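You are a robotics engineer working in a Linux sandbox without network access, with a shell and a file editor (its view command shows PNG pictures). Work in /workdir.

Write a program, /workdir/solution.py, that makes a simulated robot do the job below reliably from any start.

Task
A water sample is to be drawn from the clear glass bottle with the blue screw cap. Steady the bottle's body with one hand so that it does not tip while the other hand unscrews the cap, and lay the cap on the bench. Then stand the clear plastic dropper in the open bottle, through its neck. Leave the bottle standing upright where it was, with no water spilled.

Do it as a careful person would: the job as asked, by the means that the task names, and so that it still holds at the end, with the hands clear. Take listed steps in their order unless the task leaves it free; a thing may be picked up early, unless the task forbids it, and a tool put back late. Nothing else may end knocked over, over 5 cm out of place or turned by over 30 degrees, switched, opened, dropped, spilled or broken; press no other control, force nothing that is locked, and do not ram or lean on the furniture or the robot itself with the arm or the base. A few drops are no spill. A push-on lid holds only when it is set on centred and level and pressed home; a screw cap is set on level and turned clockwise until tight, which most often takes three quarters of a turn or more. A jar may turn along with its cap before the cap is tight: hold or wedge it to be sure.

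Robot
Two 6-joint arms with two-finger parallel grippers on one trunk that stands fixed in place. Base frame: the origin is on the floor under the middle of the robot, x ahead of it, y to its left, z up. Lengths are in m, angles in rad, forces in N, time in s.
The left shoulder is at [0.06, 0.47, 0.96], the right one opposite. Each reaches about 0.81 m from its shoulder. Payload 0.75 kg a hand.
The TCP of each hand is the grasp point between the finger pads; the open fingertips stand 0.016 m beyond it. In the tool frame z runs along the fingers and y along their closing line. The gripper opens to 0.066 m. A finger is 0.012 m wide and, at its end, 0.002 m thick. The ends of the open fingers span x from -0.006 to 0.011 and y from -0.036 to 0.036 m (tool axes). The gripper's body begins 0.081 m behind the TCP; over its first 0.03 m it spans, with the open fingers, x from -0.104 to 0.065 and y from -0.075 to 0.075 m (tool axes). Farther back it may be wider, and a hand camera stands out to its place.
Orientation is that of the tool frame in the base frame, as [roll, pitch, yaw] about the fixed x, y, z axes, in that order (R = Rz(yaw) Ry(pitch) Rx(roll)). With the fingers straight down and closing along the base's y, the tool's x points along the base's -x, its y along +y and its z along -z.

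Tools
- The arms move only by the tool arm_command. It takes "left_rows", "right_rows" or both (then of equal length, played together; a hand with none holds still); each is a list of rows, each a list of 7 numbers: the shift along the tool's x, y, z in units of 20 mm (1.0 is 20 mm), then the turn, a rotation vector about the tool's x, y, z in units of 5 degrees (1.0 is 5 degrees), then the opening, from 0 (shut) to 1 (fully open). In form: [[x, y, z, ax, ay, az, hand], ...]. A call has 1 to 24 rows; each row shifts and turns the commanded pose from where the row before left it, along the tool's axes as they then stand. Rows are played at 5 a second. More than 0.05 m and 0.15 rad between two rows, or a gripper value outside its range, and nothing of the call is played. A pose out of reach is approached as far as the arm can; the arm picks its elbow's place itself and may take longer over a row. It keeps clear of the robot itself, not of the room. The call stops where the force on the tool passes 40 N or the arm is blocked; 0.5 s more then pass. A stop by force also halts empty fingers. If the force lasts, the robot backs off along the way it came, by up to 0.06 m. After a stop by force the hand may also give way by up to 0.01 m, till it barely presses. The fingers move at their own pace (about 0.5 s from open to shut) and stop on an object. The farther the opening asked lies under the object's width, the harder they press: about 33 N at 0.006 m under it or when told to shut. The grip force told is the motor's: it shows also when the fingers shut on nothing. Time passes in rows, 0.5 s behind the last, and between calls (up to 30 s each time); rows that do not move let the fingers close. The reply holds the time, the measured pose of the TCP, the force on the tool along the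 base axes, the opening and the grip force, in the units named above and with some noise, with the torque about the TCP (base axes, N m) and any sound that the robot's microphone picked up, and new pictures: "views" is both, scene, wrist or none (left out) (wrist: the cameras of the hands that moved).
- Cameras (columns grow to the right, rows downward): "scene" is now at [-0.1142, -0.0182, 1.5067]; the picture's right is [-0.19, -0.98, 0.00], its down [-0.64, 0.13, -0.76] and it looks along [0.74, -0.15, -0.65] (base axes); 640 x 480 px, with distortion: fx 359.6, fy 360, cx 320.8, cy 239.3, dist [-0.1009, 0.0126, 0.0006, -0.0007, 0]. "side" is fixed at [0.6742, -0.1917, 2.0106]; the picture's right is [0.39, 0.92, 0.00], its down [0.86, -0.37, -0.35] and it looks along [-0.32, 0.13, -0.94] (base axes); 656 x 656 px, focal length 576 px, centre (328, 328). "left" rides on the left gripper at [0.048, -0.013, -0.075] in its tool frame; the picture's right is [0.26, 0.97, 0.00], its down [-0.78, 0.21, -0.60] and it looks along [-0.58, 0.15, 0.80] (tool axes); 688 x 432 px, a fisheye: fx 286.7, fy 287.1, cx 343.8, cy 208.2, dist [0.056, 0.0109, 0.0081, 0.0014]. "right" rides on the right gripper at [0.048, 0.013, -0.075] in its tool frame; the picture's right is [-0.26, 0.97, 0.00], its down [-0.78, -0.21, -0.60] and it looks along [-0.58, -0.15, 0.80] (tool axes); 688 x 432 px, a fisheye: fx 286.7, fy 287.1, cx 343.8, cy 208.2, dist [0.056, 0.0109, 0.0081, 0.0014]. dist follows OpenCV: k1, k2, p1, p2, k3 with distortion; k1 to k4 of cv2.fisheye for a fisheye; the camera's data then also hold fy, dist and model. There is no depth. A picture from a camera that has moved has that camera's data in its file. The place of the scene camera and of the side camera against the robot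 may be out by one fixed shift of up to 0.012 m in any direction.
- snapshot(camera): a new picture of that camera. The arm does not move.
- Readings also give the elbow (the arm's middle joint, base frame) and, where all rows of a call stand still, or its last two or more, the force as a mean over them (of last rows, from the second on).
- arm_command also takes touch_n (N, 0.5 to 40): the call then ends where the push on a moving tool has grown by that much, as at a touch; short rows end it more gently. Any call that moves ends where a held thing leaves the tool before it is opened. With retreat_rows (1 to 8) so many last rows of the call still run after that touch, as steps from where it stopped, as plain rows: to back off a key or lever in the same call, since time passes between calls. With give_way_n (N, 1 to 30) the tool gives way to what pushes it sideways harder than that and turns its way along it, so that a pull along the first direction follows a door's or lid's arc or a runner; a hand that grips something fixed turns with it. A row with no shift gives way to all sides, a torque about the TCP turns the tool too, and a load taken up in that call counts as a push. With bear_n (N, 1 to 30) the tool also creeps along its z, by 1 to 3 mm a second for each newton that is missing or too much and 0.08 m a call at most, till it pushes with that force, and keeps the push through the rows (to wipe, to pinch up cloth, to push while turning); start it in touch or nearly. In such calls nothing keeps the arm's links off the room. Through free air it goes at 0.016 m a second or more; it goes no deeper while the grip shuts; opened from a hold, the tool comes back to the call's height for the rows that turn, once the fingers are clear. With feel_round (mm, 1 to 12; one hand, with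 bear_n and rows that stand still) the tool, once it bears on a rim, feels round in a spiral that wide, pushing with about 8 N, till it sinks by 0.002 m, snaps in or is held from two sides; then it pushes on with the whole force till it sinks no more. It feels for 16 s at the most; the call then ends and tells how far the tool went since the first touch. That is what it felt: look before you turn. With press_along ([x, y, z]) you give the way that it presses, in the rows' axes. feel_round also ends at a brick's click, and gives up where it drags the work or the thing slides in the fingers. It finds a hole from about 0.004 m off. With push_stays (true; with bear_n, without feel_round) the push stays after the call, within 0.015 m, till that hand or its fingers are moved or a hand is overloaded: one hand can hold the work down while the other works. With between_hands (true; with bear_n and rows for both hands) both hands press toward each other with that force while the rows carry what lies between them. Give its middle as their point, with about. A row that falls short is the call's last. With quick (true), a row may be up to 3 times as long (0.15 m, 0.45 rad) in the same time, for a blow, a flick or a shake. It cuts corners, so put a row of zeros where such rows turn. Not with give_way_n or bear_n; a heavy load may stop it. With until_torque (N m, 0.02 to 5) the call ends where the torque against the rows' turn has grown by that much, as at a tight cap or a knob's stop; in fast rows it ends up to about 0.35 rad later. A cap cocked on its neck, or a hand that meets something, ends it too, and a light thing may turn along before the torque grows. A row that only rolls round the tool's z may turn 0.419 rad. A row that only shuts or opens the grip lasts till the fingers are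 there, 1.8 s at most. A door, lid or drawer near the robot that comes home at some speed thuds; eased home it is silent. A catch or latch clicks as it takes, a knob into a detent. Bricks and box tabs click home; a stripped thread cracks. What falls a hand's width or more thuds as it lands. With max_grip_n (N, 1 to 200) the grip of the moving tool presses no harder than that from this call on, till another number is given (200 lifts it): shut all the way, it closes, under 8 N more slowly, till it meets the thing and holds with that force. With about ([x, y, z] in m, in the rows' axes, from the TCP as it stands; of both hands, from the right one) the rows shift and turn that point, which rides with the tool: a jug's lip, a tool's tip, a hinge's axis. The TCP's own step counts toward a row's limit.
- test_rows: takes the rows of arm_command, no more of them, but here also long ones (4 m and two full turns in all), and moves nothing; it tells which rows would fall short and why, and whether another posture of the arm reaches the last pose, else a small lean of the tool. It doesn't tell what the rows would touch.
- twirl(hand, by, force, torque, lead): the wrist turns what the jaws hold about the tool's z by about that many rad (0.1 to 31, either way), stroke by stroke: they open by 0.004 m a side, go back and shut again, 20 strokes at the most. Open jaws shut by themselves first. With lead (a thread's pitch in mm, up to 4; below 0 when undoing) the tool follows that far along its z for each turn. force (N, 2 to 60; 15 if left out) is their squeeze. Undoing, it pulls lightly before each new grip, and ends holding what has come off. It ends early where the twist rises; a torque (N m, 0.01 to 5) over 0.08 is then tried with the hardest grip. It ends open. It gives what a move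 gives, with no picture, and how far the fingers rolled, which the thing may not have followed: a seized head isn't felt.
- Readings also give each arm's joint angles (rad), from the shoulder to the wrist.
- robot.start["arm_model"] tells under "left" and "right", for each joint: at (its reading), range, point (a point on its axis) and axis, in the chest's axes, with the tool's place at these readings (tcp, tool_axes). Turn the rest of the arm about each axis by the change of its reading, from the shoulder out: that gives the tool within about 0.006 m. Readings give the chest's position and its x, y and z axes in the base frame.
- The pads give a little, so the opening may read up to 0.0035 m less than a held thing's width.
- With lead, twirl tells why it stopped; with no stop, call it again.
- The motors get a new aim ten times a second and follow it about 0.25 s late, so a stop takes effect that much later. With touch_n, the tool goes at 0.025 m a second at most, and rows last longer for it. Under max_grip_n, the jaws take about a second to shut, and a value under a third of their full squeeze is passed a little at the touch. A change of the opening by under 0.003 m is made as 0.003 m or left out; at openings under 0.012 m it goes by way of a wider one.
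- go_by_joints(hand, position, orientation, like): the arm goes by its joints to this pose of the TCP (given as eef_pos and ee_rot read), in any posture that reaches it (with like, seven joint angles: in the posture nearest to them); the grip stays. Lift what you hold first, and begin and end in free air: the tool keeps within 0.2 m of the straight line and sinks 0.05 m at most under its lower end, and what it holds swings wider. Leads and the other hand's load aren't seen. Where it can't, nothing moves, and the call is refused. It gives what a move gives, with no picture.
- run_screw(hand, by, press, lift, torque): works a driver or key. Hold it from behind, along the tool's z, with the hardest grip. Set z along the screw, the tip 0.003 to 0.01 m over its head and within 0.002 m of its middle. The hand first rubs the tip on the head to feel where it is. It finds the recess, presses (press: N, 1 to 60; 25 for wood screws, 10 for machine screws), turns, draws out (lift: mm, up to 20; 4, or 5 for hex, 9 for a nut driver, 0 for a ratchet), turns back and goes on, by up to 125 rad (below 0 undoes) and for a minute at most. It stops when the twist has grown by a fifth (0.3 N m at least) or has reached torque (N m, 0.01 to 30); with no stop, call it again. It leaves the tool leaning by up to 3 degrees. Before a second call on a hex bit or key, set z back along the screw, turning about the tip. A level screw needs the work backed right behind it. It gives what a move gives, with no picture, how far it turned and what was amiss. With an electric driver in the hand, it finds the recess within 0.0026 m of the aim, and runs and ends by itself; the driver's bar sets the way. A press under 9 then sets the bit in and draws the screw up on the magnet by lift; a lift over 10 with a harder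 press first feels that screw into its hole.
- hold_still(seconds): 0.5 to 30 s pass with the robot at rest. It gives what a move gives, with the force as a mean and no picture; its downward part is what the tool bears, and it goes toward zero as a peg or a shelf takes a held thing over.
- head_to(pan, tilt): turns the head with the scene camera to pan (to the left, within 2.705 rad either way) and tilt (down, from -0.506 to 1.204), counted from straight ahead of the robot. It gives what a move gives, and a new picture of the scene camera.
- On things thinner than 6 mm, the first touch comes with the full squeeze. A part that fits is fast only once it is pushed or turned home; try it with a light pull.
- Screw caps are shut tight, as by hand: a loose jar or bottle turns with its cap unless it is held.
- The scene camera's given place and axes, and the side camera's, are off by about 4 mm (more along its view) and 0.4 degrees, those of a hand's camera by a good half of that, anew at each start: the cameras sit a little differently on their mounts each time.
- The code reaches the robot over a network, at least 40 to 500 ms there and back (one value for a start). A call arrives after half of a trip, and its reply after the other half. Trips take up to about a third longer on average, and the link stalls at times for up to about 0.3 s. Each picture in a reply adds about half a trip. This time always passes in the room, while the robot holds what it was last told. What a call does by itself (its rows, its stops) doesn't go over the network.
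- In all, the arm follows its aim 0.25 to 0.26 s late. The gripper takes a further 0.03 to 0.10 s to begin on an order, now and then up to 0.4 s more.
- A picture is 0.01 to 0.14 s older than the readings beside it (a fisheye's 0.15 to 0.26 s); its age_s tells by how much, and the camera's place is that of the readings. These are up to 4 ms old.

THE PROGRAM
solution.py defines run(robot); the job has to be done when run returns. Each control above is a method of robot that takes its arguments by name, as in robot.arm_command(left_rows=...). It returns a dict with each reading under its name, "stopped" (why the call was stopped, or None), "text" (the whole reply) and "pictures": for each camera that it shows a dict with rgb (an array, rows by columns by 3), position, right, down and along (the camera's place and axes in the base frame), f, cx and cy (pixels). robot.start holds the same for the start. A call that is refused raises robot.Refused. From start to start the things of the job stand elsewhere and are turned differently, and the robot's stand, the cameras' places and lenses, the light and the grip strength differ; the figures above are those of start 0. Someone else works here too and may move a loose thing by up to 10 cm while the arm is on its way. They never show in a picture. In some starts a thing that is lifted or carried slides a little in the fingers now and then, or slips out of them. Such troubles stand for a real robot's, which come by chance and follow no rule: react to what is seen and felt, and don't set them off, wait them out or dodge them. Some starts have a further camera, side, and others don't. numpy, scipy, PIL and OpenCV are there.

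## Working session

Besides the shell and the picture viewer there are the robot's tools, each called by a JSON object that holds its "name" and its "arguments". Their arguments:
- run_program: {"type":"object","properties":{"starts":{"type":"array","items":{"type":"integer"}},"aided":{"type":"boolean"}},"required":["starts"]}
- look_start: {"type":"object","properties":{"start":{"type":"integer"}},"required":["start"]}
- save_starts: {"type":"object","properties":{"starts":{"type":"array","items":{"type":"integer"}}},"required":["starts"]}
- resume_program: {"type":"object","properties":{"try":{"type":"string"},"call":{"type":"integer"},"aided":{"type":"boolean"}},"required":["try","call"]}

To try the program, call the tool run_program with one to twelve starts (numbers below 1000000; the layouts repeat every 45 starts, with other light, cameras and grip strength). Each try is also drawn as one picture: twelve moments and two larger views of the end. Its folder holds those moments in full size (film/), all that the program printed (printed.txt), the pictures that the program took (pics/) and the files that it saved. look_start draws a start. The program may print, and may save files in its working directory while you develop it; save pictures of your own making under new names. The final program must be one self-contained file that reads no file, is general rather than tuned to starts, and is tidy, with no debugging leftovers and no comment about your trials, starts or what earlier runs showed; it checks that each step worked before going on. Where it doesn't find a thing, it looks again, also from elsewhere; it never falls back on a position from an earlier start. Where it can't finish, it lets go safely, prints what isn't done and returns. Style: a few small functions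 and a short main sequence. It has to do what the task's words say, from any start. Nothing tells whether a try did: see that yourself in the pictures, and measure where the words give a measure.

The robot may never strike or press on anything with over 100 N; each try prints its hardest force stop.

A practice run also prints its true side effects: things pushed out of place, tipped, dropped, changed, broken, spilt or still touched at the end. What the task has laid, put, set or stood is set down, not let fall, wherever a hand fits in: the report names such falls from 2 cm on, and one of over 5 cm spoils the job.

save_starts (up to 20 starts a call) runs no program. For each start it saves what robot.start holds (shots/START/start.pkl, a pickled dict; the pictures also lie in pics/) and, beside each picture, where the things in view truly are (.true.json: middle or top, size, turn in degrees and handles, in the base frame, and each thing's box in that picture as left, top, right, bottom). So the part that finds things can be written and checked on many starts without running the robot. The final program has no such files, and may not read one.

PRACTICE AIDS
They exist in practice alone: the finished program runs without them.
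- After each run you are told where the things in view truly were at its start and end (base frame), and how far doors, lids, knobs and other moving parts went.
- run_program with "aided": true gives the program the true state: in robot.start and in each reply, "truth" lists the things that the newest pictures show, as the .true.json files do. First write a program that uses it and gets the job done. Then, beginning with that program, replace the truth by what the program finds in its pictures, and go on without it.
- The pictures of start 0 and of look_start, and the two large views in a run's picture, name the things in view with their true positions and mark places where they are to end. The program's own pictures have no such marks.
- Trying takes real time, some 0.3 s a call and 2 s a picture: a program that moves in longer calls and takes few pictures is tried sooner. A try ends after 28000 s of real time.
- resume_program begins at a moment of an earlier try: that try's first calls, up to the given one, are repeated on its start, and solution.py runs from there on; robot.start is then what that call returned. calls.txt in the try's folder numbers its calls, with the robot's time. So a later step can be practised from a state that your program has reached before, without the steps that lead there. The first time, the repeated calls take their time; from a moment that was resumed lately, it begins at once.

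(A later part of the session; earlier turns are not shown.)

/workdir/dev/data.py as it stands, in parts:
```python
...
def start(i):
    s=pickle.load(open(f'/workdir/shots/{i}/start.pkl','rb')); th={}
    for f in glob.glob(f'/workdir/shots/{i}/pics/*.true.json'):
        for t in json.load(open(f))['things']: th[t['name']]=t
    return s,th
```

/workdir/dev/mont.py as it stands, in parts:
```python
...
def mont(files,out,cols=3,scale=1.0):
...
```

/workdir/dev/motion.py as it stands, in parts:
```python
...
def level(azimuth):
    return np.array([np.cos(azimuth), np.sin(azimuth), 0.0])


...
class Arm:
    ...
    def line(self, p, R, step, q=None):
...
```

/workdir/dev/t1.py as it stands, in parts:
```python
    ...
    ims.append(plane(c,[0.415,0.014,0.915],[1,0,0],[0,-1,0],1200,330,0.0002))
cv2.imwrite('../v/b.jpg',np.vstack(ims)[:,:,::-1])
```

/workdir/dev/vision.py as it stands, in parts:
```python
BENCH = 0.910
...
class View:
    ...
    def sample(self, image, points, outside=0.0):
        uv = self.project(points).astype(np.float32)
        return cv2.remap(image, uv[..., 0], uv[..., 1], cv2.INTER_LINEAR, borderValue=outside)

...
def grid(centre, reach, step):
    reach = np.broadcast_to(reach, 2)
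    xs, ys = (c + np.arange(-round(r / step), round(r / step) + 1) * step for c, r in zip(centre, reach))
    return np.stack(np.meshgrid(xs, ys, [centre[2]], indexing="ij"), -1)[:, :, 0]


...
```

```bash
cd /workdir/dev; cat vision.py; echo ------; cat man.py; echo ------; cat capfit.py; echo -----; cat cam.py
```

```text
BENCH = 0.910
CAP_RADIUS, CAP_HEIGHT, CAP_LEVEL = 0.0235, 0.026, BENCH + 0.129
DROPPER_LEVEL = BENCH + 0.0065
DROPPER_SHAPE = np.array([[-77.5, 0], [-75.5, 3.5], [-72, 5.5], [-66, 6.5], [-40, 6.5], [-31, 3.8], [25, 3.7],
                          [77.5, 1.8]]) * 1e-3


def blur(image, sigma):
    return cv2.GaussianBlur(image, (0, 0), sigma)


class View:
    def __init__(self, picture):
        self.rgb = picture["rgb"].astype(np.float32)
        self.origin = np.array(picture["position"], float)
        self.axes = Rotation.from_matrix([picture[k] for k in ("right", "down", "along")]).as_matrix()
        self.focal = np.array([picture["f"], picture.get("fy", picture["f"])])
        self.centre = np.array([picture["cx"], picture["cy"]])
        self.dist = np.array(picture.get("dist", np.zeros(5)), float)
        self.fisheye = picture.get("model") == "fisheye"
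        self.grey = self.rgb.mean(2)
        white = np.median(self.rgb[self.grey > np.percentile(self.grey, 65)], axis=0)
        self.colour = (self.rgb + 6) / (white + 6)
        smooth = blur(self.colour, 1.2)
        black = (smooth.max(2) < 0.42) & (np.ptp(smooth, axis=2) < 0.09)
        self.black = cv2.morphologyEx(black.astype(np.uint8), cv2.MORPH_OPEN, np.ones((7, 7)))

    def project(self, points):
        x, y, z = np.moveaxis((points - self.origin) @ self.axes.T, -1, 0)
        k = self.dist
        if self.fisheye:
            r = np.hypot(x, y) + 1e-12
            t = np.arctan2(r, z)
            gain = t * np.polyval([*k[3::-1], 1], t * t) / r
            flat = x * gain, y * gain
        else:
            x, y = x / np.maximum(z, 1e-3), y / np.maximum(z, 1e-3)
            r2 = x * x + y * y
            gain = np.polyval([k[4], k[1], k[0], 1], np.minimum(r2, 2))
            flat = (x * gain + 2 * k[2] * x * y + k[3] * (r2 + 2 * x * x),
                    y * gain + 2 * k[3] * x * y + k[2] * (r2 + 2 * y * y))
        return np.stack(flat, -1) * self.focal + self.centre

    def rays(self, pixels):
        flat = (pixels - self.centre) / self.focal
        r = t = np.linalg.norm(flat, axis=-1, keepdims=True) + 1e-12
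        for _ in range(12):
            t = (t + r / np.polyval([*self.dist[3::-1], 1], t * t)) / 2
        return np.concatenate([flat / r * np.sin(t), np.cos(t)], -1) @ self.axes

    def sample(self, image, points, outside=0.0):
        uv = self.project(points).astype(np.float32)
        return cv2.remap(image, uv[..., 0], uv[..., 1], cv2.INTER_LINEAR, borderValue=outside)

    def blueness(self):
        c = blur(self.colour, 0.7)
        return (c[..., 2] - c[..., 0]) / (c[..., 2] + c[..., 0])

    def tint(self):
        c = np.log(self.colour)
        return c[..., 2] - c[..., 0] - TK * np.maximum(c.mean(2), -0.4)


TK = 0.3
G0 = 0.004


def grid(centre, reach, step):
    reach = np.broadcast_to(reach, 2)
    xs, ys = (c + np.arange(-round(r / step), round(r / step) + 1) * step for c, r in zip(centre, reach))
    return np.stack(np.meshgrid(xs, ys, [centre[2]], indexing="ij"), -1)[:, :, 0]


def dropper_edge():
    s = np.linspace(DROPPER_SHAPE[0, 0], DROPPER_SHAPE[-1, 0], 156)
    edge = np.stack([s, np.interp(s, *DROPPER_SHAPE.T)], 1)
    along = np.gradient(edge, axis=0)
    return edge, np.stack([along[:, 1], -along[:, 0]], 1) / 0.155


def find_dropper(view, centre, reach, step, allowed=None, dbg=None):
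    points = grid(centre, np.add(reach, 0.08), step)
    tint = blur(view.sample(view.tint(), points), max(0.0013 / step, 0.9))
    slope = np.stack(np.gradient(tint, step * 1e3), -1)
    hidden = view.sample(cv2.dilate(view.black, np.ones((5, 5))), points, 1)
    seen = cv2.dilate(hidden, np.ones((7, 7))) == 0
    if allowed is not None:
        seen &= allowed(points)
    slope = (slope / (np.linalg.norm(slope, axis=2, keepdims=True) + G0) * seen[..., None]).astype(np.float32)
    edge, inward = dropper_edge()
    half = int(0.08 / step)
    found = []
    for angle in np.radians(np.arange(0, 360, 3)):
        sides = []
        for mirror in ([1, 1], [1, -1]):
            turn = rot("z", angle)[:2, :2]
            kernel = np.zeros((2 * half + 1, 2 * half + 1, 2), np.float32)
            i, j = np.round(edge * mirror @ turn.T / step + half).astype(int).T
            np.add.at(kernel, (i, j), inward * mirror @ turn.T)
            sides.append(cv2.matchTemplate(slope, kernel, cv2.TM_CCORR))
        score = np.minimum(*sides)
        i, j = np.unravel_index(score.argmax(), score.shape)
        found.append((score[i, j], angle, *points[i + half, j + half, :2]))
    found = np.array(found)
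    best = found[found[:, 0].argmax()]
    if dbg is not None: dbg.append((found, tint, seen))
    return best


class Bench:
    STEP = 0.004

    def __init__(self, view, near):
        self.points = grid([0.48, 0, BENCH], [0.32, 0.6], self.STEP)
        colour = view.sample(blur(view.colour, 0.8), self.points)
        tile = (colour.min(2) > 0.5) & (np.ptp(colour, axis=2) < 0.16)
        tile = cv2.morphologyEx(tile.astype(np.uint8), cv2.MORPH_OPEN, np.ones((5, 5)))
        count, labels = cv2.connectedComponents(tile, connectivity=4)
        around = np.linalg.norm(self.points - at_height(near, BENCH), axis=2) < 0.15
        tile = (labels == np.bincount(labels[around & (labels > 0)], minlength=2).argmax()).astype(np.uint8)
        self.tile = tile
        self.top = cv2.fillConvexPoly(np.zeros_like(tile), cv2.convexHull(cv2.findNonZero(tile)), 1)
        self.beyond = cv2.distanceTransform(1 - self.top, cv2.DIST_L2, 5) * self.STEP
        self.room = cv2.distanceTransform(np.pad(tile, 1), cv2.DIST_L2, 5)[1:-1, 1:-1] * self.STEP

    def value(self, field, points):
        index = (np.asarray(points)[..., :2] - self.points[0, 0, :2]) / self.STEP
        return map_coordinates(field, np.moveaxis(np.atleast_2d(index), -1, 0), order=1, mode="nearest")


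def cap_outline(view, centre, count=80):
    """Offsets from the cap's middle to evenly spaced points of its silhouette."""
    ring = np.array([level(a) for a in np.linspace(0, 2 * np.pi, 48, endpoint=False)]) * CAP_RADIUS
    rims = np.vstack([ring * 0.985 + UP * CAP_HEIGHT / 2, ring - UP * CAP_HEIGHT / 2])
    uv = view.project(centre + rims)
    hull = cv2.convexHull(uv.astype(np.float32), returnPoints=False)[:, 0]
    hull = np.r_[hull, hull[0]]
    run = np.r_[0, np.cumsum(np.linalg.norm(np.diff(uv[hull], axis=0), axis=1))]
    even = np.linspace(0, run[-1], count, endpoint=False)
    return np.stack([np.interp(even, run, rims[hull, i]) for i in range(3)], 1)


def spot_cap(view, centre, reach, step=0.003):
    points = grid(centre, reach, step).reshape(-1, 3)
    blue = np.clip(view.blueness() / 0.25, 0, 1)
    best = []
    for part in np.array_split(points, len(points) // 400 + 1):
        pass
    outline = cap_outline(view, np.array(centre), 32)
    inner = view.sample(blue, points[:, None] + np.vstack([outline * 0.8, outline[::4] * 0.4])).mean(1)
    outer = view.sample(blue, points[:, None] + outline * 1.25).mean(1)
    score = inner - outer * 0.7
    return points[score.argmax()], score.max()
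------
from cam import *
def rays(c,uv):
    x=(uv[...,0]-c['cx'])/c['f']; y=(uv[...,1]-c['cy'])/c.get('fy',c['f'])
    k=c.get('dist',np.zeros(5))
    if c.get('model')=='fisheye':
        rd=np.hypot(x,y)+1e-12; t=rd.copy()
        for _ in range(12): t2=t*t; t=0.5*t+0.5*rd/(1+t2*(k[0]+t2*(k[1]+t2*(k[2]+t2*k[3]))))
        q=np.stack([x/rd*np.sin(t),y/rd*np.sin(t),np.cos(t)],-1)
    else:
        p=cv2.undistortPoints(np.stack([x,y],-1).reshape(-1,1,2),np.eye(3),np.asarray(k,float)).reshape(uv.shape)
        q=np.concatenate([p,np.ones(p.shape[:-1]+(1,))],-1); q/=np.linalg.norm(q,axis=-1,keepdims=True)
    return q@axes(c)
def blur(a,s): return cv2.GaussianBlur(a,(0,0),s)
def edgels(c):
    g=c['rgb'].astype(np.float32).mean(2); lg=blur(np.log(g+10),1.0)
    gx,gy=cv2.Scharr(lg,-1,1,0)/32,cv2.Scharr(lg,-1,0,1)/32
    a,b,d=blur(gx*gx,4),blur(gx*gy,4),blur(gy*gy,4)
    co=np.hypot(a-d,2*b)/(a+d+1e-12); th=0.5*np.arctan2(2*b,a-d)
    dark=(blur(c['rgb'].max(2).astype(np.float32),1.5)<0.42*np.percentile(g,80))&(blur(np.ptp(c['rgb'],axis=2).astype(np.float32),1.5)<22)
    dark=cv2.morphologyEx(dark.astype(np.uint8),cv2.MORPH_OPEN,np.ones((7,7)))
    free=cv2.dilate(dark,np.ones((23,23)))==0
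    free[:6]=free[-6:]=free[:,:6]=free[:,-6:]=False
    ok=(co>0.6)&free&(gx*gx+gy*gy>(a+d))
    v,u=np.nonzero(ok); uv=np.stack([u,v],-1).astype(float); t=np.stack([-np.sin(th[ok]),np.cos(th[ok])],-1)
    r=rays(c,uv); n=np.cross(r,rays(c,uv+t)); n/=np.linalg.norm(n,axis=1,keepdims=True)
    return uv,r,n,co[ok]**2
def manhattan(c,dbg=None):
    uv,r,n,w0=edgels(c); C=np.eye(3)
    for s in np.radians(np.r_[np.geomspace(5,0.8,20),[0.8]*5]):
        rr,nn=r@C.T,n@C.T
        sc=np.sqrt(1-rr**2)+1e-3; e=nn/sc; k=np.abs(e).argmin(1); i=np.arange(len(k))
        res=e[i,k]; J=np.cross(nn,np.eye(3)[k])/sc[i,k][:,None]
        w=w0/(1+(res/s)**2)**2
        H=(J*w[:,None]).T@J
        C=Rot.from_rotvec(-np.linalg.solve(H+1e-1*np.eye(3),J.T@(w*res))).as_matrix()@C
    if dbg is not None:
        im=c['rgb'][:,:,::-1].copy(); col=np.array([[0,0,255],[0,255,0],[255,0,0]])[k]; col[np.abs(res)>2*s]=[0,255,255]
        im[uv[:,1].astype(int),uv[:,0].astype(int)]=col; dbg.append(im)
    return C,np.linalg.eigvalsh(H)[0]
if __name__=='__main__':
    import glob,sys
    from mont import mont
    np.set_printoptions(precision=2,suppress=True)
    dbg=[]
    for f in sorted(glob.glob(f'../runs/{sys.argv[1]}/pics/*.png')):
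        c=load(f); C,e=manhattan(c,dbg if 'left' in f or 'right' in f else None)
        rv=np.degrees(Rot.from_matrix(C).as_rotvec())
        print(f[-14:],rv,'cam',axes(c)@rv,'|%.1f|'%np.linalg.norm(rv),int(e))
    mont(dbg[2:14],'../v/a.jpg',3,0.8)
------
from man import *
from scipy.optimize import least_squares
from scipy.ndimage import map_coordinates
CR,CH=0.0235,0.026
def turned(c,C):
    d=dict(c)
    for k in('right','down','along'): d[k]=C@c[k]
    return d
def blueness(c):
    im=c['rgb'].astype(np.float32)+6
    lum=im.mean(2); ref=np.median(im[lum>np.percentile(lum,65)],axis=0)
    im=blur(im/ref,0.7); return (im[...,2]-im[...,0])/(im[...,2]+im[...,0])
def outline(c,P,n=48):
    a=np.linspace(0,2*np.pi,n,endpoint=False); ring=np.stack([np.cos(a),np.sin(a),0*a],1)*CR
    pts=np.vstack([ring*0.985+[0,0,CH/2],ring-[0,0,CH/2]])
    uv=proj(c,P+pts); h=cv2.convexHull(uv.astype(np.float32),returnPoints=False)[:,0]
    q=pts[h]; L=np.linalg.norm(np.roll(uv[h],-1,0)-uv[h],axis=1); s=np.r_[0,np.cumsum(L)]; t=np.linspace(0,s[-1],80,endpoint=False)
    q=np.vstack([q,q[:1]]); return np.stack([np.interp(t,s,q[:,i]) for i in range(3)],1)
def fitcap(c,P,dbg=None):
    b=blueness(c); P=np.array(P,float); lum=blur(c['rgb'].astype(np.float32).mean(2),0.7)
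    for reach in (0.5,0.35,0.2,0.12,0.08,0.08):
        off=outline(c,P); uv=proj(c,P+off); t=np.roll(uv,-1,0)-np.roll(uv,1,0); nr=np.stack([t[:,1],-t[:,0]],1); nr/=np.linalg.norm(nr,axis=1,keepdims=True)
        nr*=np.sign(((uv-uv.mean(0))*nr).sum(1))[:,None]
        rad=np.linalg.norm(uv-uv.mean(0),axis=1).mean(); s=np.arange(-max(3,rad*reach*2),max(3,rad*reach*2),0.25)
        S=uv[:,None]+s[None,:,None]*nr[:,None]; pr=map_coordinates(b,[S[...,1],S[...,0]],order=1,mode='nearest')
        pl=map_coordinates(lum,[S[...,1],S[...,0]],order=1,mode='nearest')
        d=pr[:,:-8]-pr[:,8:]; k=d.argmax(1); i=np.arange(len(k)); st=d[i,k]
        if reach<0.1:
            dl=pl[:,4:]-pl[:,:-4]; kk=np.array([np.clip(k[j]+2-8,0,None)+dl[j,np.clip(k[j]+2-8,0,None):k[j]+2+9].argmax() for j in i]); E=S[i,kk+2]; st=st*(dl[i,kk]>6)
        else: E=S[i,k+4]
        ok=st>0.1
        if ok.sum()<20: return None,0
        f=lambda P:((proj(c,P+off[ok])-E[ok])*nr[ok]).sum(1)
        P=least_squares(f,P,loss='cauchy',f_scale=max(0.4,rad*reach*0.15),x_scale=0.001).x
    if dbg is not None:
        m=uv.mean(0).astype(int); im=cv2.warpAffine(c['rgb'][:,:,::-1].copy(),np.array([[3.,0,200-3*m[0]],[0,3,200-3*m[1]]]),(400,400),flags=cv2.INTER_CUBIC)
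        for p in proj(c,P+outline(c,P)): cv2.circle(im,tuple(np.round((p-m)*3+200).astype(int)),1,(0,255,255),-1)
        dbg.append(im)
    return P,(np.abs(f(P))<1).sum()/80
if __name__=='__main__':
    import glob,sys,pickle
    from mont import mont
    np.set_printoptions(precision=1,suppress=True)
    dbg=[]
    for run in sys.argv[1:]:
      st,log=pickle.load(open(f'../runs/{run}/log.pkl','rb')); B=np.array([t for t in st['truth'] if t['name']=='lab bottle'][0]['centre']); B[2]=1.039
      for f in sorted(glob.glob(f'../runs/{run}/pics/*.png'),key=lambda f:f[-8:]+f):
        if 'scene' in f or 'side' in f: continue
        c=load(f); C,e=manhattan(c); c2=turned(c,C)
        uv=proj(c2,B)
        if not(20<uv[0]<660 and 10<uv[1]<420): continue
        P,q=fitcap(c2,B,dbg)
        if P is None or q<0.4: continue
        sg=1 if 'right' in f else -1
        dcam=B-P; A=axes(c); 
        T=np.array([[-0.26*sg,0.97,0],[-0.78,-0.21*sg,-0.6],[-0.58,-0.15*sg,0.8]]); off=A.T@T@-np.array([0.048,0.013*sg,-0.075])
        print(f[-14:],np.degrees(Rot.from_matrix(C).as_rotvec()),'cam err',dcam*1e3,'tcp err',(dcam+C@off-off)*1e3,'q %.2f'%q,'dist %.2f'%np.linalg.norm(B-c['position']))
    mont(dbg[:24],'../v/a.jpg',6,0.75)
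-----
import numpy as np, cv2, json
from scipy.spatial.transform import Rotation as Rot
def load(path):
    c=json.load(open(path[:-4]+'.json')); c={k:(np.array(v) if isinstance(v,list) else v) for k,v in c.items()}
    c['rgb']=cv2.imread(path)[:,:,::-1].copy(); return c
def axes(c):
    A=np.array([c['right'],c['down'],c['along']]); U,_,V=np.linalg.svd(A); return U@V
def proj(c,P):
    q=(np.asarray(P,float)-c['position'])@axes(c).T
    x,y,z=q[...,0],q[...,1],q[...,2]
    if c.get('model')=='fisheye':
        r=np.hypot(x,y)+1e-12; t=np.arctan2(r,z); k=c['dist']; t2=t*t
        s=t*(1+t2*(k[0]+t2*(k[1]+t2*(k[2]+t2*k[3]))))/r; u,v=x*s,y*s
    else:
        x,y=x/z,y/z; u,v=x,y
        if 'dist' in c:
            k=c['dist']; r2=x*x+y*y; s=1+r2*(k[0]+r2*(k[1]+r2*k[4]))
            u=x*s+2*k[2]*x*y+k[3]*(r2+2*x*x); v=y*s+k[2]*(r2+2*y*y)+2*k[3]*x*y
    return np.stack([u*c['f']+c['cx'],v*c.get('fy',c['f'])+c['cy']],-1)
def plane(c,o,ex,ey,w,h,res):
    X,Y=np.meshgrid((np.arange(w)-w/2)*res,(np.arange(h)-h/2)*res)
    uv=proj(c,np.array(o)+X[...,None]*np.array(ex)+Y[...,None]*np.array(ey)).astype(np.float32)
    return cv2.remap(c['rgb'],uv[...,0],uv[...,1],cv2.INTER_CUBIC)
```

```bash
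cd /workdir/dev; cat devrig.py; echo ------; cat e3.py; echo ------; cat data.py; echo -----; cat t6.py; echo ----; cat mont.py
```

```text
import pickle
np.set_printoptions(precision=4, suppress=True, linewidth=220)
class Rig:
    def __init__(s,robot): s.robot=robot; s.state=dict(robot.start); s.n=0; s.log=[]
    def call(s,f,**k):
        r=getattr(s.robot,f)(**k); s.n+=1; s.state.update(r); s.log.append((f,k,r)); return r
    def note(s,a,p=None,R=None,k=''):
        p1,R1=a.pose(); e='' if p is None else 'err %s %s'%(np.round((p1-p)*1e3,1),np.round(np.degrees(rotvec(R1@R.T)),1))
        print(f"[{s.n}] {a.name[0]} {k}",p1,e,'w',a.reading('width'),a.reading('finger_force'),'F',a.reading('contact_force'),'Tz',a.reading('wrist_torque')[2],'b',np.round(a.bias*1e3).astype(int))
    def truth(s,names=('lab bottle','cap'),cam='side'):
        r=s.call('snapshot',camera=cam); t={x['name']:x for x in r['truth']}
        print('    TRUE',*[f"{n} {t[n]['centre']} yaw {t[n].get('yaw')} tilt {t[n].get('tilt')};" for n in names if n in t])
        return t
    def save(s): pickle.dump((s.robot.start,s.log),open('log.pkl','wb'))
def look(a):
    c=a.rig.call('snapshot',camera=a.name)['pictures'][a.name]
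    C,e=manhattan(c); a.twist=C; p=a.read_pose()[0]
    c=turned(c,C); c['position']=p+a.shift+C@(c['position']-p); print('    twist',np.round(np.degrees(rotvec(C)),1),int(e)); return c
def see_cap(a,B):
    P,q=fitcap(look(a),B); print('    cap',P,'d',np.round((P-B)*1e3,1),q); a.shift=a.shift+(B-P); return P
------
def run(robot):
    rig=Rig(robot); L=Arm(rig,'left'); R=Arm(rig,'right')
    try:
        t=rig.truth(); B=at_height(t['lab bottle']['centre'],1.039)
        az=np.arctan2(*(B-L.shoulder)[1::-1]); u=level(az); O=aim(az,0.32)
        L.move(at_height(B-0.16*u,1.12),O,0.025,tries=1)
        L.move(at_height(B-0.12*u,1.06),O,tries=1); see_cap(L,B)
        L.move(at_height(B-0.09*u,1.05),O); see_cap(L,B)
        L.move(at_height(B-0.07*u,0.98),O); look(L); 
        for d in (0.045,0.035,0.030,0.026,0.022,0.018):
            L.move(at_height(B-d*u,0.98),O,0.005,tries=1); rig.truth()
        rig.call('snapshot',camera='left')
        print('grip',L.grip(0)); rig.note(L); rig.truth()
        rig.call('hold_still',seconds=10); rig.note(L); rig.truth()
        t=rig.truth(); B=at_height(t['lab bottle']['centre'],1.039)
        az=np.arctan2(*(B-R.shoulder)[1::-1]); u=level(az); O=aim(az,np.pi/2)
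        R.move(at_height(B-0.08*u,1.12),O,0.025,tries=1); see_cap(R,B)
        R.move(at_height(B-0.02*u,1.085),O); see_cap(R,B)
        R.move(at_height(B,1.075),O); see_cap(R,B)
        R.move(at_height(B,1.046),O,0.005); rig.truth(); rig.call('snapshot',camera='scene'); rig.call('snapshot',camera='left')
        for i in range(3):
            r=rig.call('twirl',hand='right',by=-3.0,force=30,torque=2.0,lead=-3); print(r['text'].split('left_eef')[0],r['text'].split('tilt:')[-1],r['stopped']); rig.note(R); rig.note(L); rig.truth(); rig.call('snapshot',camera='left')
    finally: rig.save()
------
import json,glob,pickle,numpy as np
def start(i):
    s=pickle.load(open(f'/workdir/shots/{i}/start.pkl','rb')); th={}
    for f in glob.glob(f'/workdir/shots/{i}/pics/*.true.json'):
        for t in json.load(open(f))['things']: th[t['name']]=t
    return s,th
-----
import sys,time
exec(open('motion.py').read()); exec(open('vision.py').read())
from data import *
from mont import mont
ims=[]
for i in range(45):
    s,th=start(i); v=View(s['pictures']['scene']); d=th['dropper']; B=np.array(th['lab bottle']['centre'])
    P,sc=spot_cap(v,[0.52,0,CAP_LEVEL],[0.24,0.36],0.004)
    b=Bench(v,P); dbg=[]
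    def allowed(p):
        w=p-v.origin; q=v.origin+w*np.clip(((P-v.origin)[:2]@np.moveaxis(w[...,:2],-1,1))/(w[...,:2]**2).sum(-1),(CAP_LEVEL-v.origin[2])/w[...,2],1)[...,None]
        return (b.value(b.beyond,p)<0.06)&(np.linalg.norm((q-P)[...,:2],axis=-1)>0.045)
    r=find_dropper(v,[0.43,0,DROPPER_LEVEL],[0.17,0.34],0.002,allowed,dbg); f=dbg[0][0]
    far=f[np.hypot(f[:,2]-d['centre'][0],f[:,3]-d['centre'][1])>0.06,0].max()
    print(i,np.round((P-B)[:2]*1e3),'%.2f'%sc,'| %.2f %.2f'%(r[0],far),np.round((r[2:]-d['centre'][:2])*1e3),'%.0f'%((np.degrees(r[1])-d['yaw']+180)%360-180))
    im=(v.sample(v.rgb,b.points)[:,:,::-1]*(0.5+0.5*b.tile[...,None])).astype(np.uint8).copy()
    q=lambda p:tuple(np.round((p[:2]-b.points[0,0,:2])/b.STEP).astype(int)[::-1])
    cv2.line(im,q(r[2:]-0.077*level(r[1])[:2]),q(r[2:]+0.077*level(r[1])[:2]),(0,0,255)); cv2.circle(im,q(P),9,(255,0,0))
    im=im[::-1,::-1].copy(); cv2.putText(im,str(i),(5,20),0,0.7,(0,255,255),2); ims.append(im)
mont(ims,'../v/a.jpg',6)
----
import sys,cv2,numpy as np,glob,os
def mont(files,out,cols=3,scale=1.0):
    ims=[]
    for f in files:
        im=cv2.imread(f) if isinstance(f,str) else f
        if scale!=1: im=cv2.resize(im,None,fx=scale,fy=scale,interpolation=cv2.INTER_AREA if scale<1 else cv2.INTER_CUBIC)
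        if isinstance(f,str): cv2.putText(im,os.path.basename(f)[:-4],(5,18),0,0.55,(0,255,255),1)
        ims.append(im)
    h=max(i.shape[0] for i in ims);w=max(i.shape[1] for i in ims)
    rows=(len(ims)+cols-1)//cols
    M=np.zeros((h*rows,w*cols,3),np.uint8)
    for k,i in enumerate(ims): M[k//cols*h:k//cols*h+i.shape[0],k%cols*w:k%cols*w+i.shape[1]]=i
    cv2.imwrite(out,M,[1,90])
if __name__=='__main__':
    mont(sys.argv[3:],'/workdir/v/a.jpg',int(sys.argv[1]),float(sys.argv[2]))
```

View /workdir/start0/pics/000_scene.png

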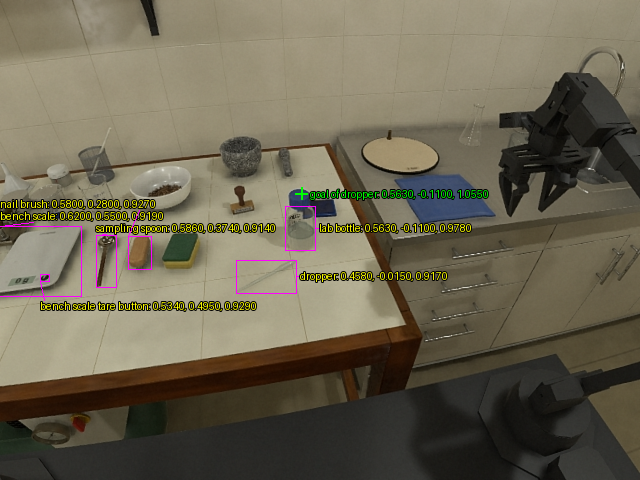

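```bash
cd /workdir; ls runs runs/*; ls runs/006_start14/pics | head -50; cat runs/006_start14/printed.txt | cut -c1-220 | tail -50
```

```text
runs:
004_start4
005_start0
005_start3
006_start14

runs/004_start4:
calls.txt
film
film.png
log.pkl
pics
printed.txt
solution.py

runs/005_start0:
calls.txt
cmds.pkl
film
film.png
log.pkl
pics
printed.txt
solution.py

runs/005_start3:
calls.txt
cmds.pkl
film
film.png
log.pkl
pics
printed.txt
solution.py

runs/006_start14:
calls.txt
film
film.png
log.pkl
pics
printed.txt
solution.py
000_left.json
000_left.png
000_right.json
000_right.png
000_scene.json
000_scene.png
000_side.json
000_side.png
001_side.json
001_side.png
005_left.json
005_left.png
007_left.json
007_left.png
009_left.json
009_left.png
012_side.json
012_side.png
014_side.json
014_side.png
016_side.json
016_side.png
018_side.json
018_side.png
021_side.json
021_side.png
023_side.json
023_side.png
024_left.json
024_left.png
026_side.json
026_side.png
029_side.json
029_side.png
030_side.json
030_side.png
032_right.json
032_right.png
037_right.json
037_right.png
039_right.json
039_right.png
045_side.json
045_side.png
046_scene.json
046_scene.png
047_left.json
047_left.png
050_side.json
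050_side.png
    TRUE lab bottle [0.437, -0.122, 0.978] yaw -121.0 tilt 0; cap [0.438, -0.122, 1.039] yaw -121.0 tilt 0;
grip 0.0653
[22] l  [ 0.4216 -0.1014  0.9803]  w 0.0653 30.6 F [-8.6, 13.3, 0.9] Tz -0.02 b [  1 -18  -6   9  -8 -18]
    TRUE lab bottle [0.438, -0.122, 0.978] yaw -121.0 tilt 0; cap [0.438, -0.122, 1.039] yaw -121.0 tilt 0;
[24] l  [ 0.4219 -0.1021  0.9802]  w 0.0653 30.5 F [-4.2, 7.8, 2.1] Tz 0.0 b [  1 -18  -6   9  -8 -18]
    TRUE lab bottle [0.438, -0.123, 0.978] yaw -121.0 tilt 0; cap [0.438, -0.123, 1.039] yaw -121.0 tilt 0;
    TRUE lab bottle [0.438, -0.123, 0.978] yaw -121.0 tilt 0; cap [0.438, -0.123, 1.039] yaw -121.0 tilt 0;
[27] r 0 [ 0.3817 -0.1768  1.1124] err [ 2.6  0.3 -7.6] [-1.1  0.6 -0.1] w 0.066 0.0 F [-15.3, -15.0, -13.5] Tz -0.06 b [  1 -18   1   7  -4   0]
    twist [-0.8  0.6 -2.5] 375
    cap [ 0.4356 -0.1195  1.0369] d [-2.4  3.5 -2.1] 0.825
[29] r 0 [ 0.4219 -0.1355  1.0845] err [-1.4  1.  -0.5] [-0.3 -0.1  0.2] w 0.066 0.1 F [-18.7, -18.2, -12.3] Tz -0.01 b [ -5 -19   1  12  -4   0]
[30] r 1 [ 0.4247 -0.1363  1.0859] err [1.4 0.2 0.9] [ 0.1 -0.4  0.1] w 0.066 0.0 F [2.2, 2.8, -2.7] Tz -0.09 b [ -5 -21   8  16  -4   0]
[31] r 2 [ 0.4235 -0.1374  1.0843] err [ 0.2 -0.9 -0.7] [-0.1  0.3 -0.2] w 0.066 0.1 F [21.9, 19.7, 11.7] Tz 0.0 b [ -5 -23  10  13  -9  -2]
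    twist [-0.9  1.5 -2.4] 340
    cap [ 0.4369 -0.1243  1.0398] d [-1.1 -1.3  0.8] 0.6125
[33] r 0 [ 0.4378 -0.1234  1.0752] err [-0.2 -0.4  0.2] [ 0.1  0.2 -0.1] w 0.066 0.1 F [-20.1, -20.6, -13.6] Tz 0.06 b [ -3 -25  13   9 -13  -2]
    twist [-0.9  1.  -2.2] 489
    cap [ 0.4381 -0.1228  1.0395] d [0.1 0.2 0.5] 0.6625
[35] r 0 [ 0.4381 -0.122   1.0424] err [ 0.1  1.  -3.6] [-0.2 -0.   0.3] w 0.066 0.1 F [24.2, 23.1, 10.8] Tz 0.0 b [ -3 -27   4  12  -4   1]
[36] r 1 [ 0.4381 -0.1232  1.0493] err [ 0.1 -0.2  3.3] [ 0.2 -0.3  0. ] w 0.066 0.0 F [-2.7, -3.0, -8.7] Tz -0.02 b [ -3 -23   8  13  -5   2]
[37] r 2 [ 0.4379 -0.1227  1.0426] err [-0.1  0.3 -3.4] [-0.2  0.5 -0.4] w 0.066 0.0 F [-20.2, -18.3, -12.0] Tz 0.02 b [ -3 -30   9   9  -8  -4]
[38] r 3 [ 0.4386 -0.1223  1.0455] err [ 0.6  0.7 -0.5] [-0.  -0.2  0. ] w 0.066 0.1 F [23.9, 22.2, 10.1] Tz -0.03 b [ -3 -31   9  12  -4  -4]
    TRUE lab bottle [0.438, -0.123, 0.978] yaw -121.0 tilt 0; cap [0.438, -0.123, 1.039] yaw -121.0 tilt 0;
time: 53.9
  [0.04, 0.874]
stops so far: 1, the hardest at 40 N
stopped: the force on the tool passed its limit at 40 N (the readings are from after the stop); the commanded pose is now the measured one
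fingers rolled: -0.646
strokes: 1 the force on the tool passed its limit at 40 N (the readings are from after the stop); the commanded pose is now the measured one
[42] r  [ 0.4422 -0.1281  1.0492]  w 0.0444 33.3 F [-7.0, -6.9, -6.4] Tz 0.08 b [ -3 -31   9  12  -4  -4]
[42] l  [ 0.4218 -0.1035  0.9828]  w 0.0627 29.8 F [0.9, 2.8, -0.5] Tz -0.1 b [  1 -18  -6   9  -8 -18]
    TRUE lab bottle [0.44, -0.128, 0.981] yaw -114.0 tilt 1; cap [0.44, -0.127, 1.042] yaw -67.0 tilt 1;
time: 80.4
  [0.04, 0.874]
stops so far: 1, the hardest at 40 N
stopped: the force on the tool changed by as much as was asked; the commanded pose is now the measured one
fingers rolled: -1.571
strokes: 2 the force on the tool changed by as much as was asked; the commanded pose is now the measured one
[45] r  [ 0.4387 -0.1284  1.0956]  w 0.066 0.1 F [-12.2, -10.3, -9.5] Tz -0.09 b [ -3 -31   9  12  -4  -4]
[45] l  [ 0.4206 -0.1037  0.9801]  w 0.0627 28.9 F [0.7, 1.2, 0.0] Tz -0.05 b [  1 -18  -6   9  -8 -18]
    TRUE lab bottle [0.439, -0.128, 0.978] yaw -114.0 tilt 1; cap [0.439, -0.128, 1.04] yaw 22.0 tilt 1;
time: 83.1
  [0.04, 0.874]
stops so far: 1, the hardest at 40 N
fingers rolled: 0.0
strokes: 0
stopped: the jaws are shut, and hold nothing the jaws are shut, and hold nothing
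[48] r  [ 0.4408 -0.127   1.0848]  w 0.0 25.5 F [5.8, 5.2, -2.5] Tz 0.05 b [ -3 -31   9  12  -4  -4]
[48] l  [ 0.4206 -0.1037  0.9801]  w 0.0627 28.6 F [-0.1, 0.8, -0.3] Tz -0.01 b [  1 -18  -6   9  -8 -18]
    TRUE lab bottle [0.439, -0.128, 0.978] yaw -114.0 tilt 1; cap [0.439, -0.128, 1.04] yaw 22.0 tilt 1;
```

```bash
cd /workdir/dev; cat > lay.py <<'E'
import sys,time
exec(open('motion.py').read()); exec(open('vision.py').read())
from data import *
from mont import mont
ims=[]
for i in range(45):
    s,th=start(i); v=View(s['pictures']['scene']); d=th['dropper']; B=np.array(th['lab bottle']['centre'])
    pts=grid([0.48,0.02,BENCH],[0.28,0.40],0.0025)
    im=v.sample(v.rgb,pts)[:,:,::-1].astype(np.uint8).copy()
    q=lambda p:tuple(np.round((np.array(p)[:2]-pts[0,0,:2])/0.0025).astype(int)[::-1])
    c=np.array(d['centre']); u=level(np.radians(d['yaw']))
    cv2.line(im,q(c-0.077*u),q(c+0.077*u),(0,0,255),2); cv2.line(im,q(c-0.077*u),q(c-0.035*u),(0,0,255),5); cv2.circle(im,q(B),14,(255,0,0),2)
    for sg in(1,-1):
        cv2.circle(im,q([0.06,0.47*sg]),int(0.48/0.0025),(0,160,0)); cv2.circle(im,q([0.06,0.47*sg]),int(0.77/0.0025),(0,160,200))
    im=im[::-1,::-1].copy(); cv2.putText(im,str(i),(5,20),0,0.7,(0,255,255),2); ims.append(im)
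mont(ims[:24],'../v/a.jpg',6);mont(ims[24:],'../v/b.jpg',6)
E
python3 lay.py
```

```text
(no output)
```

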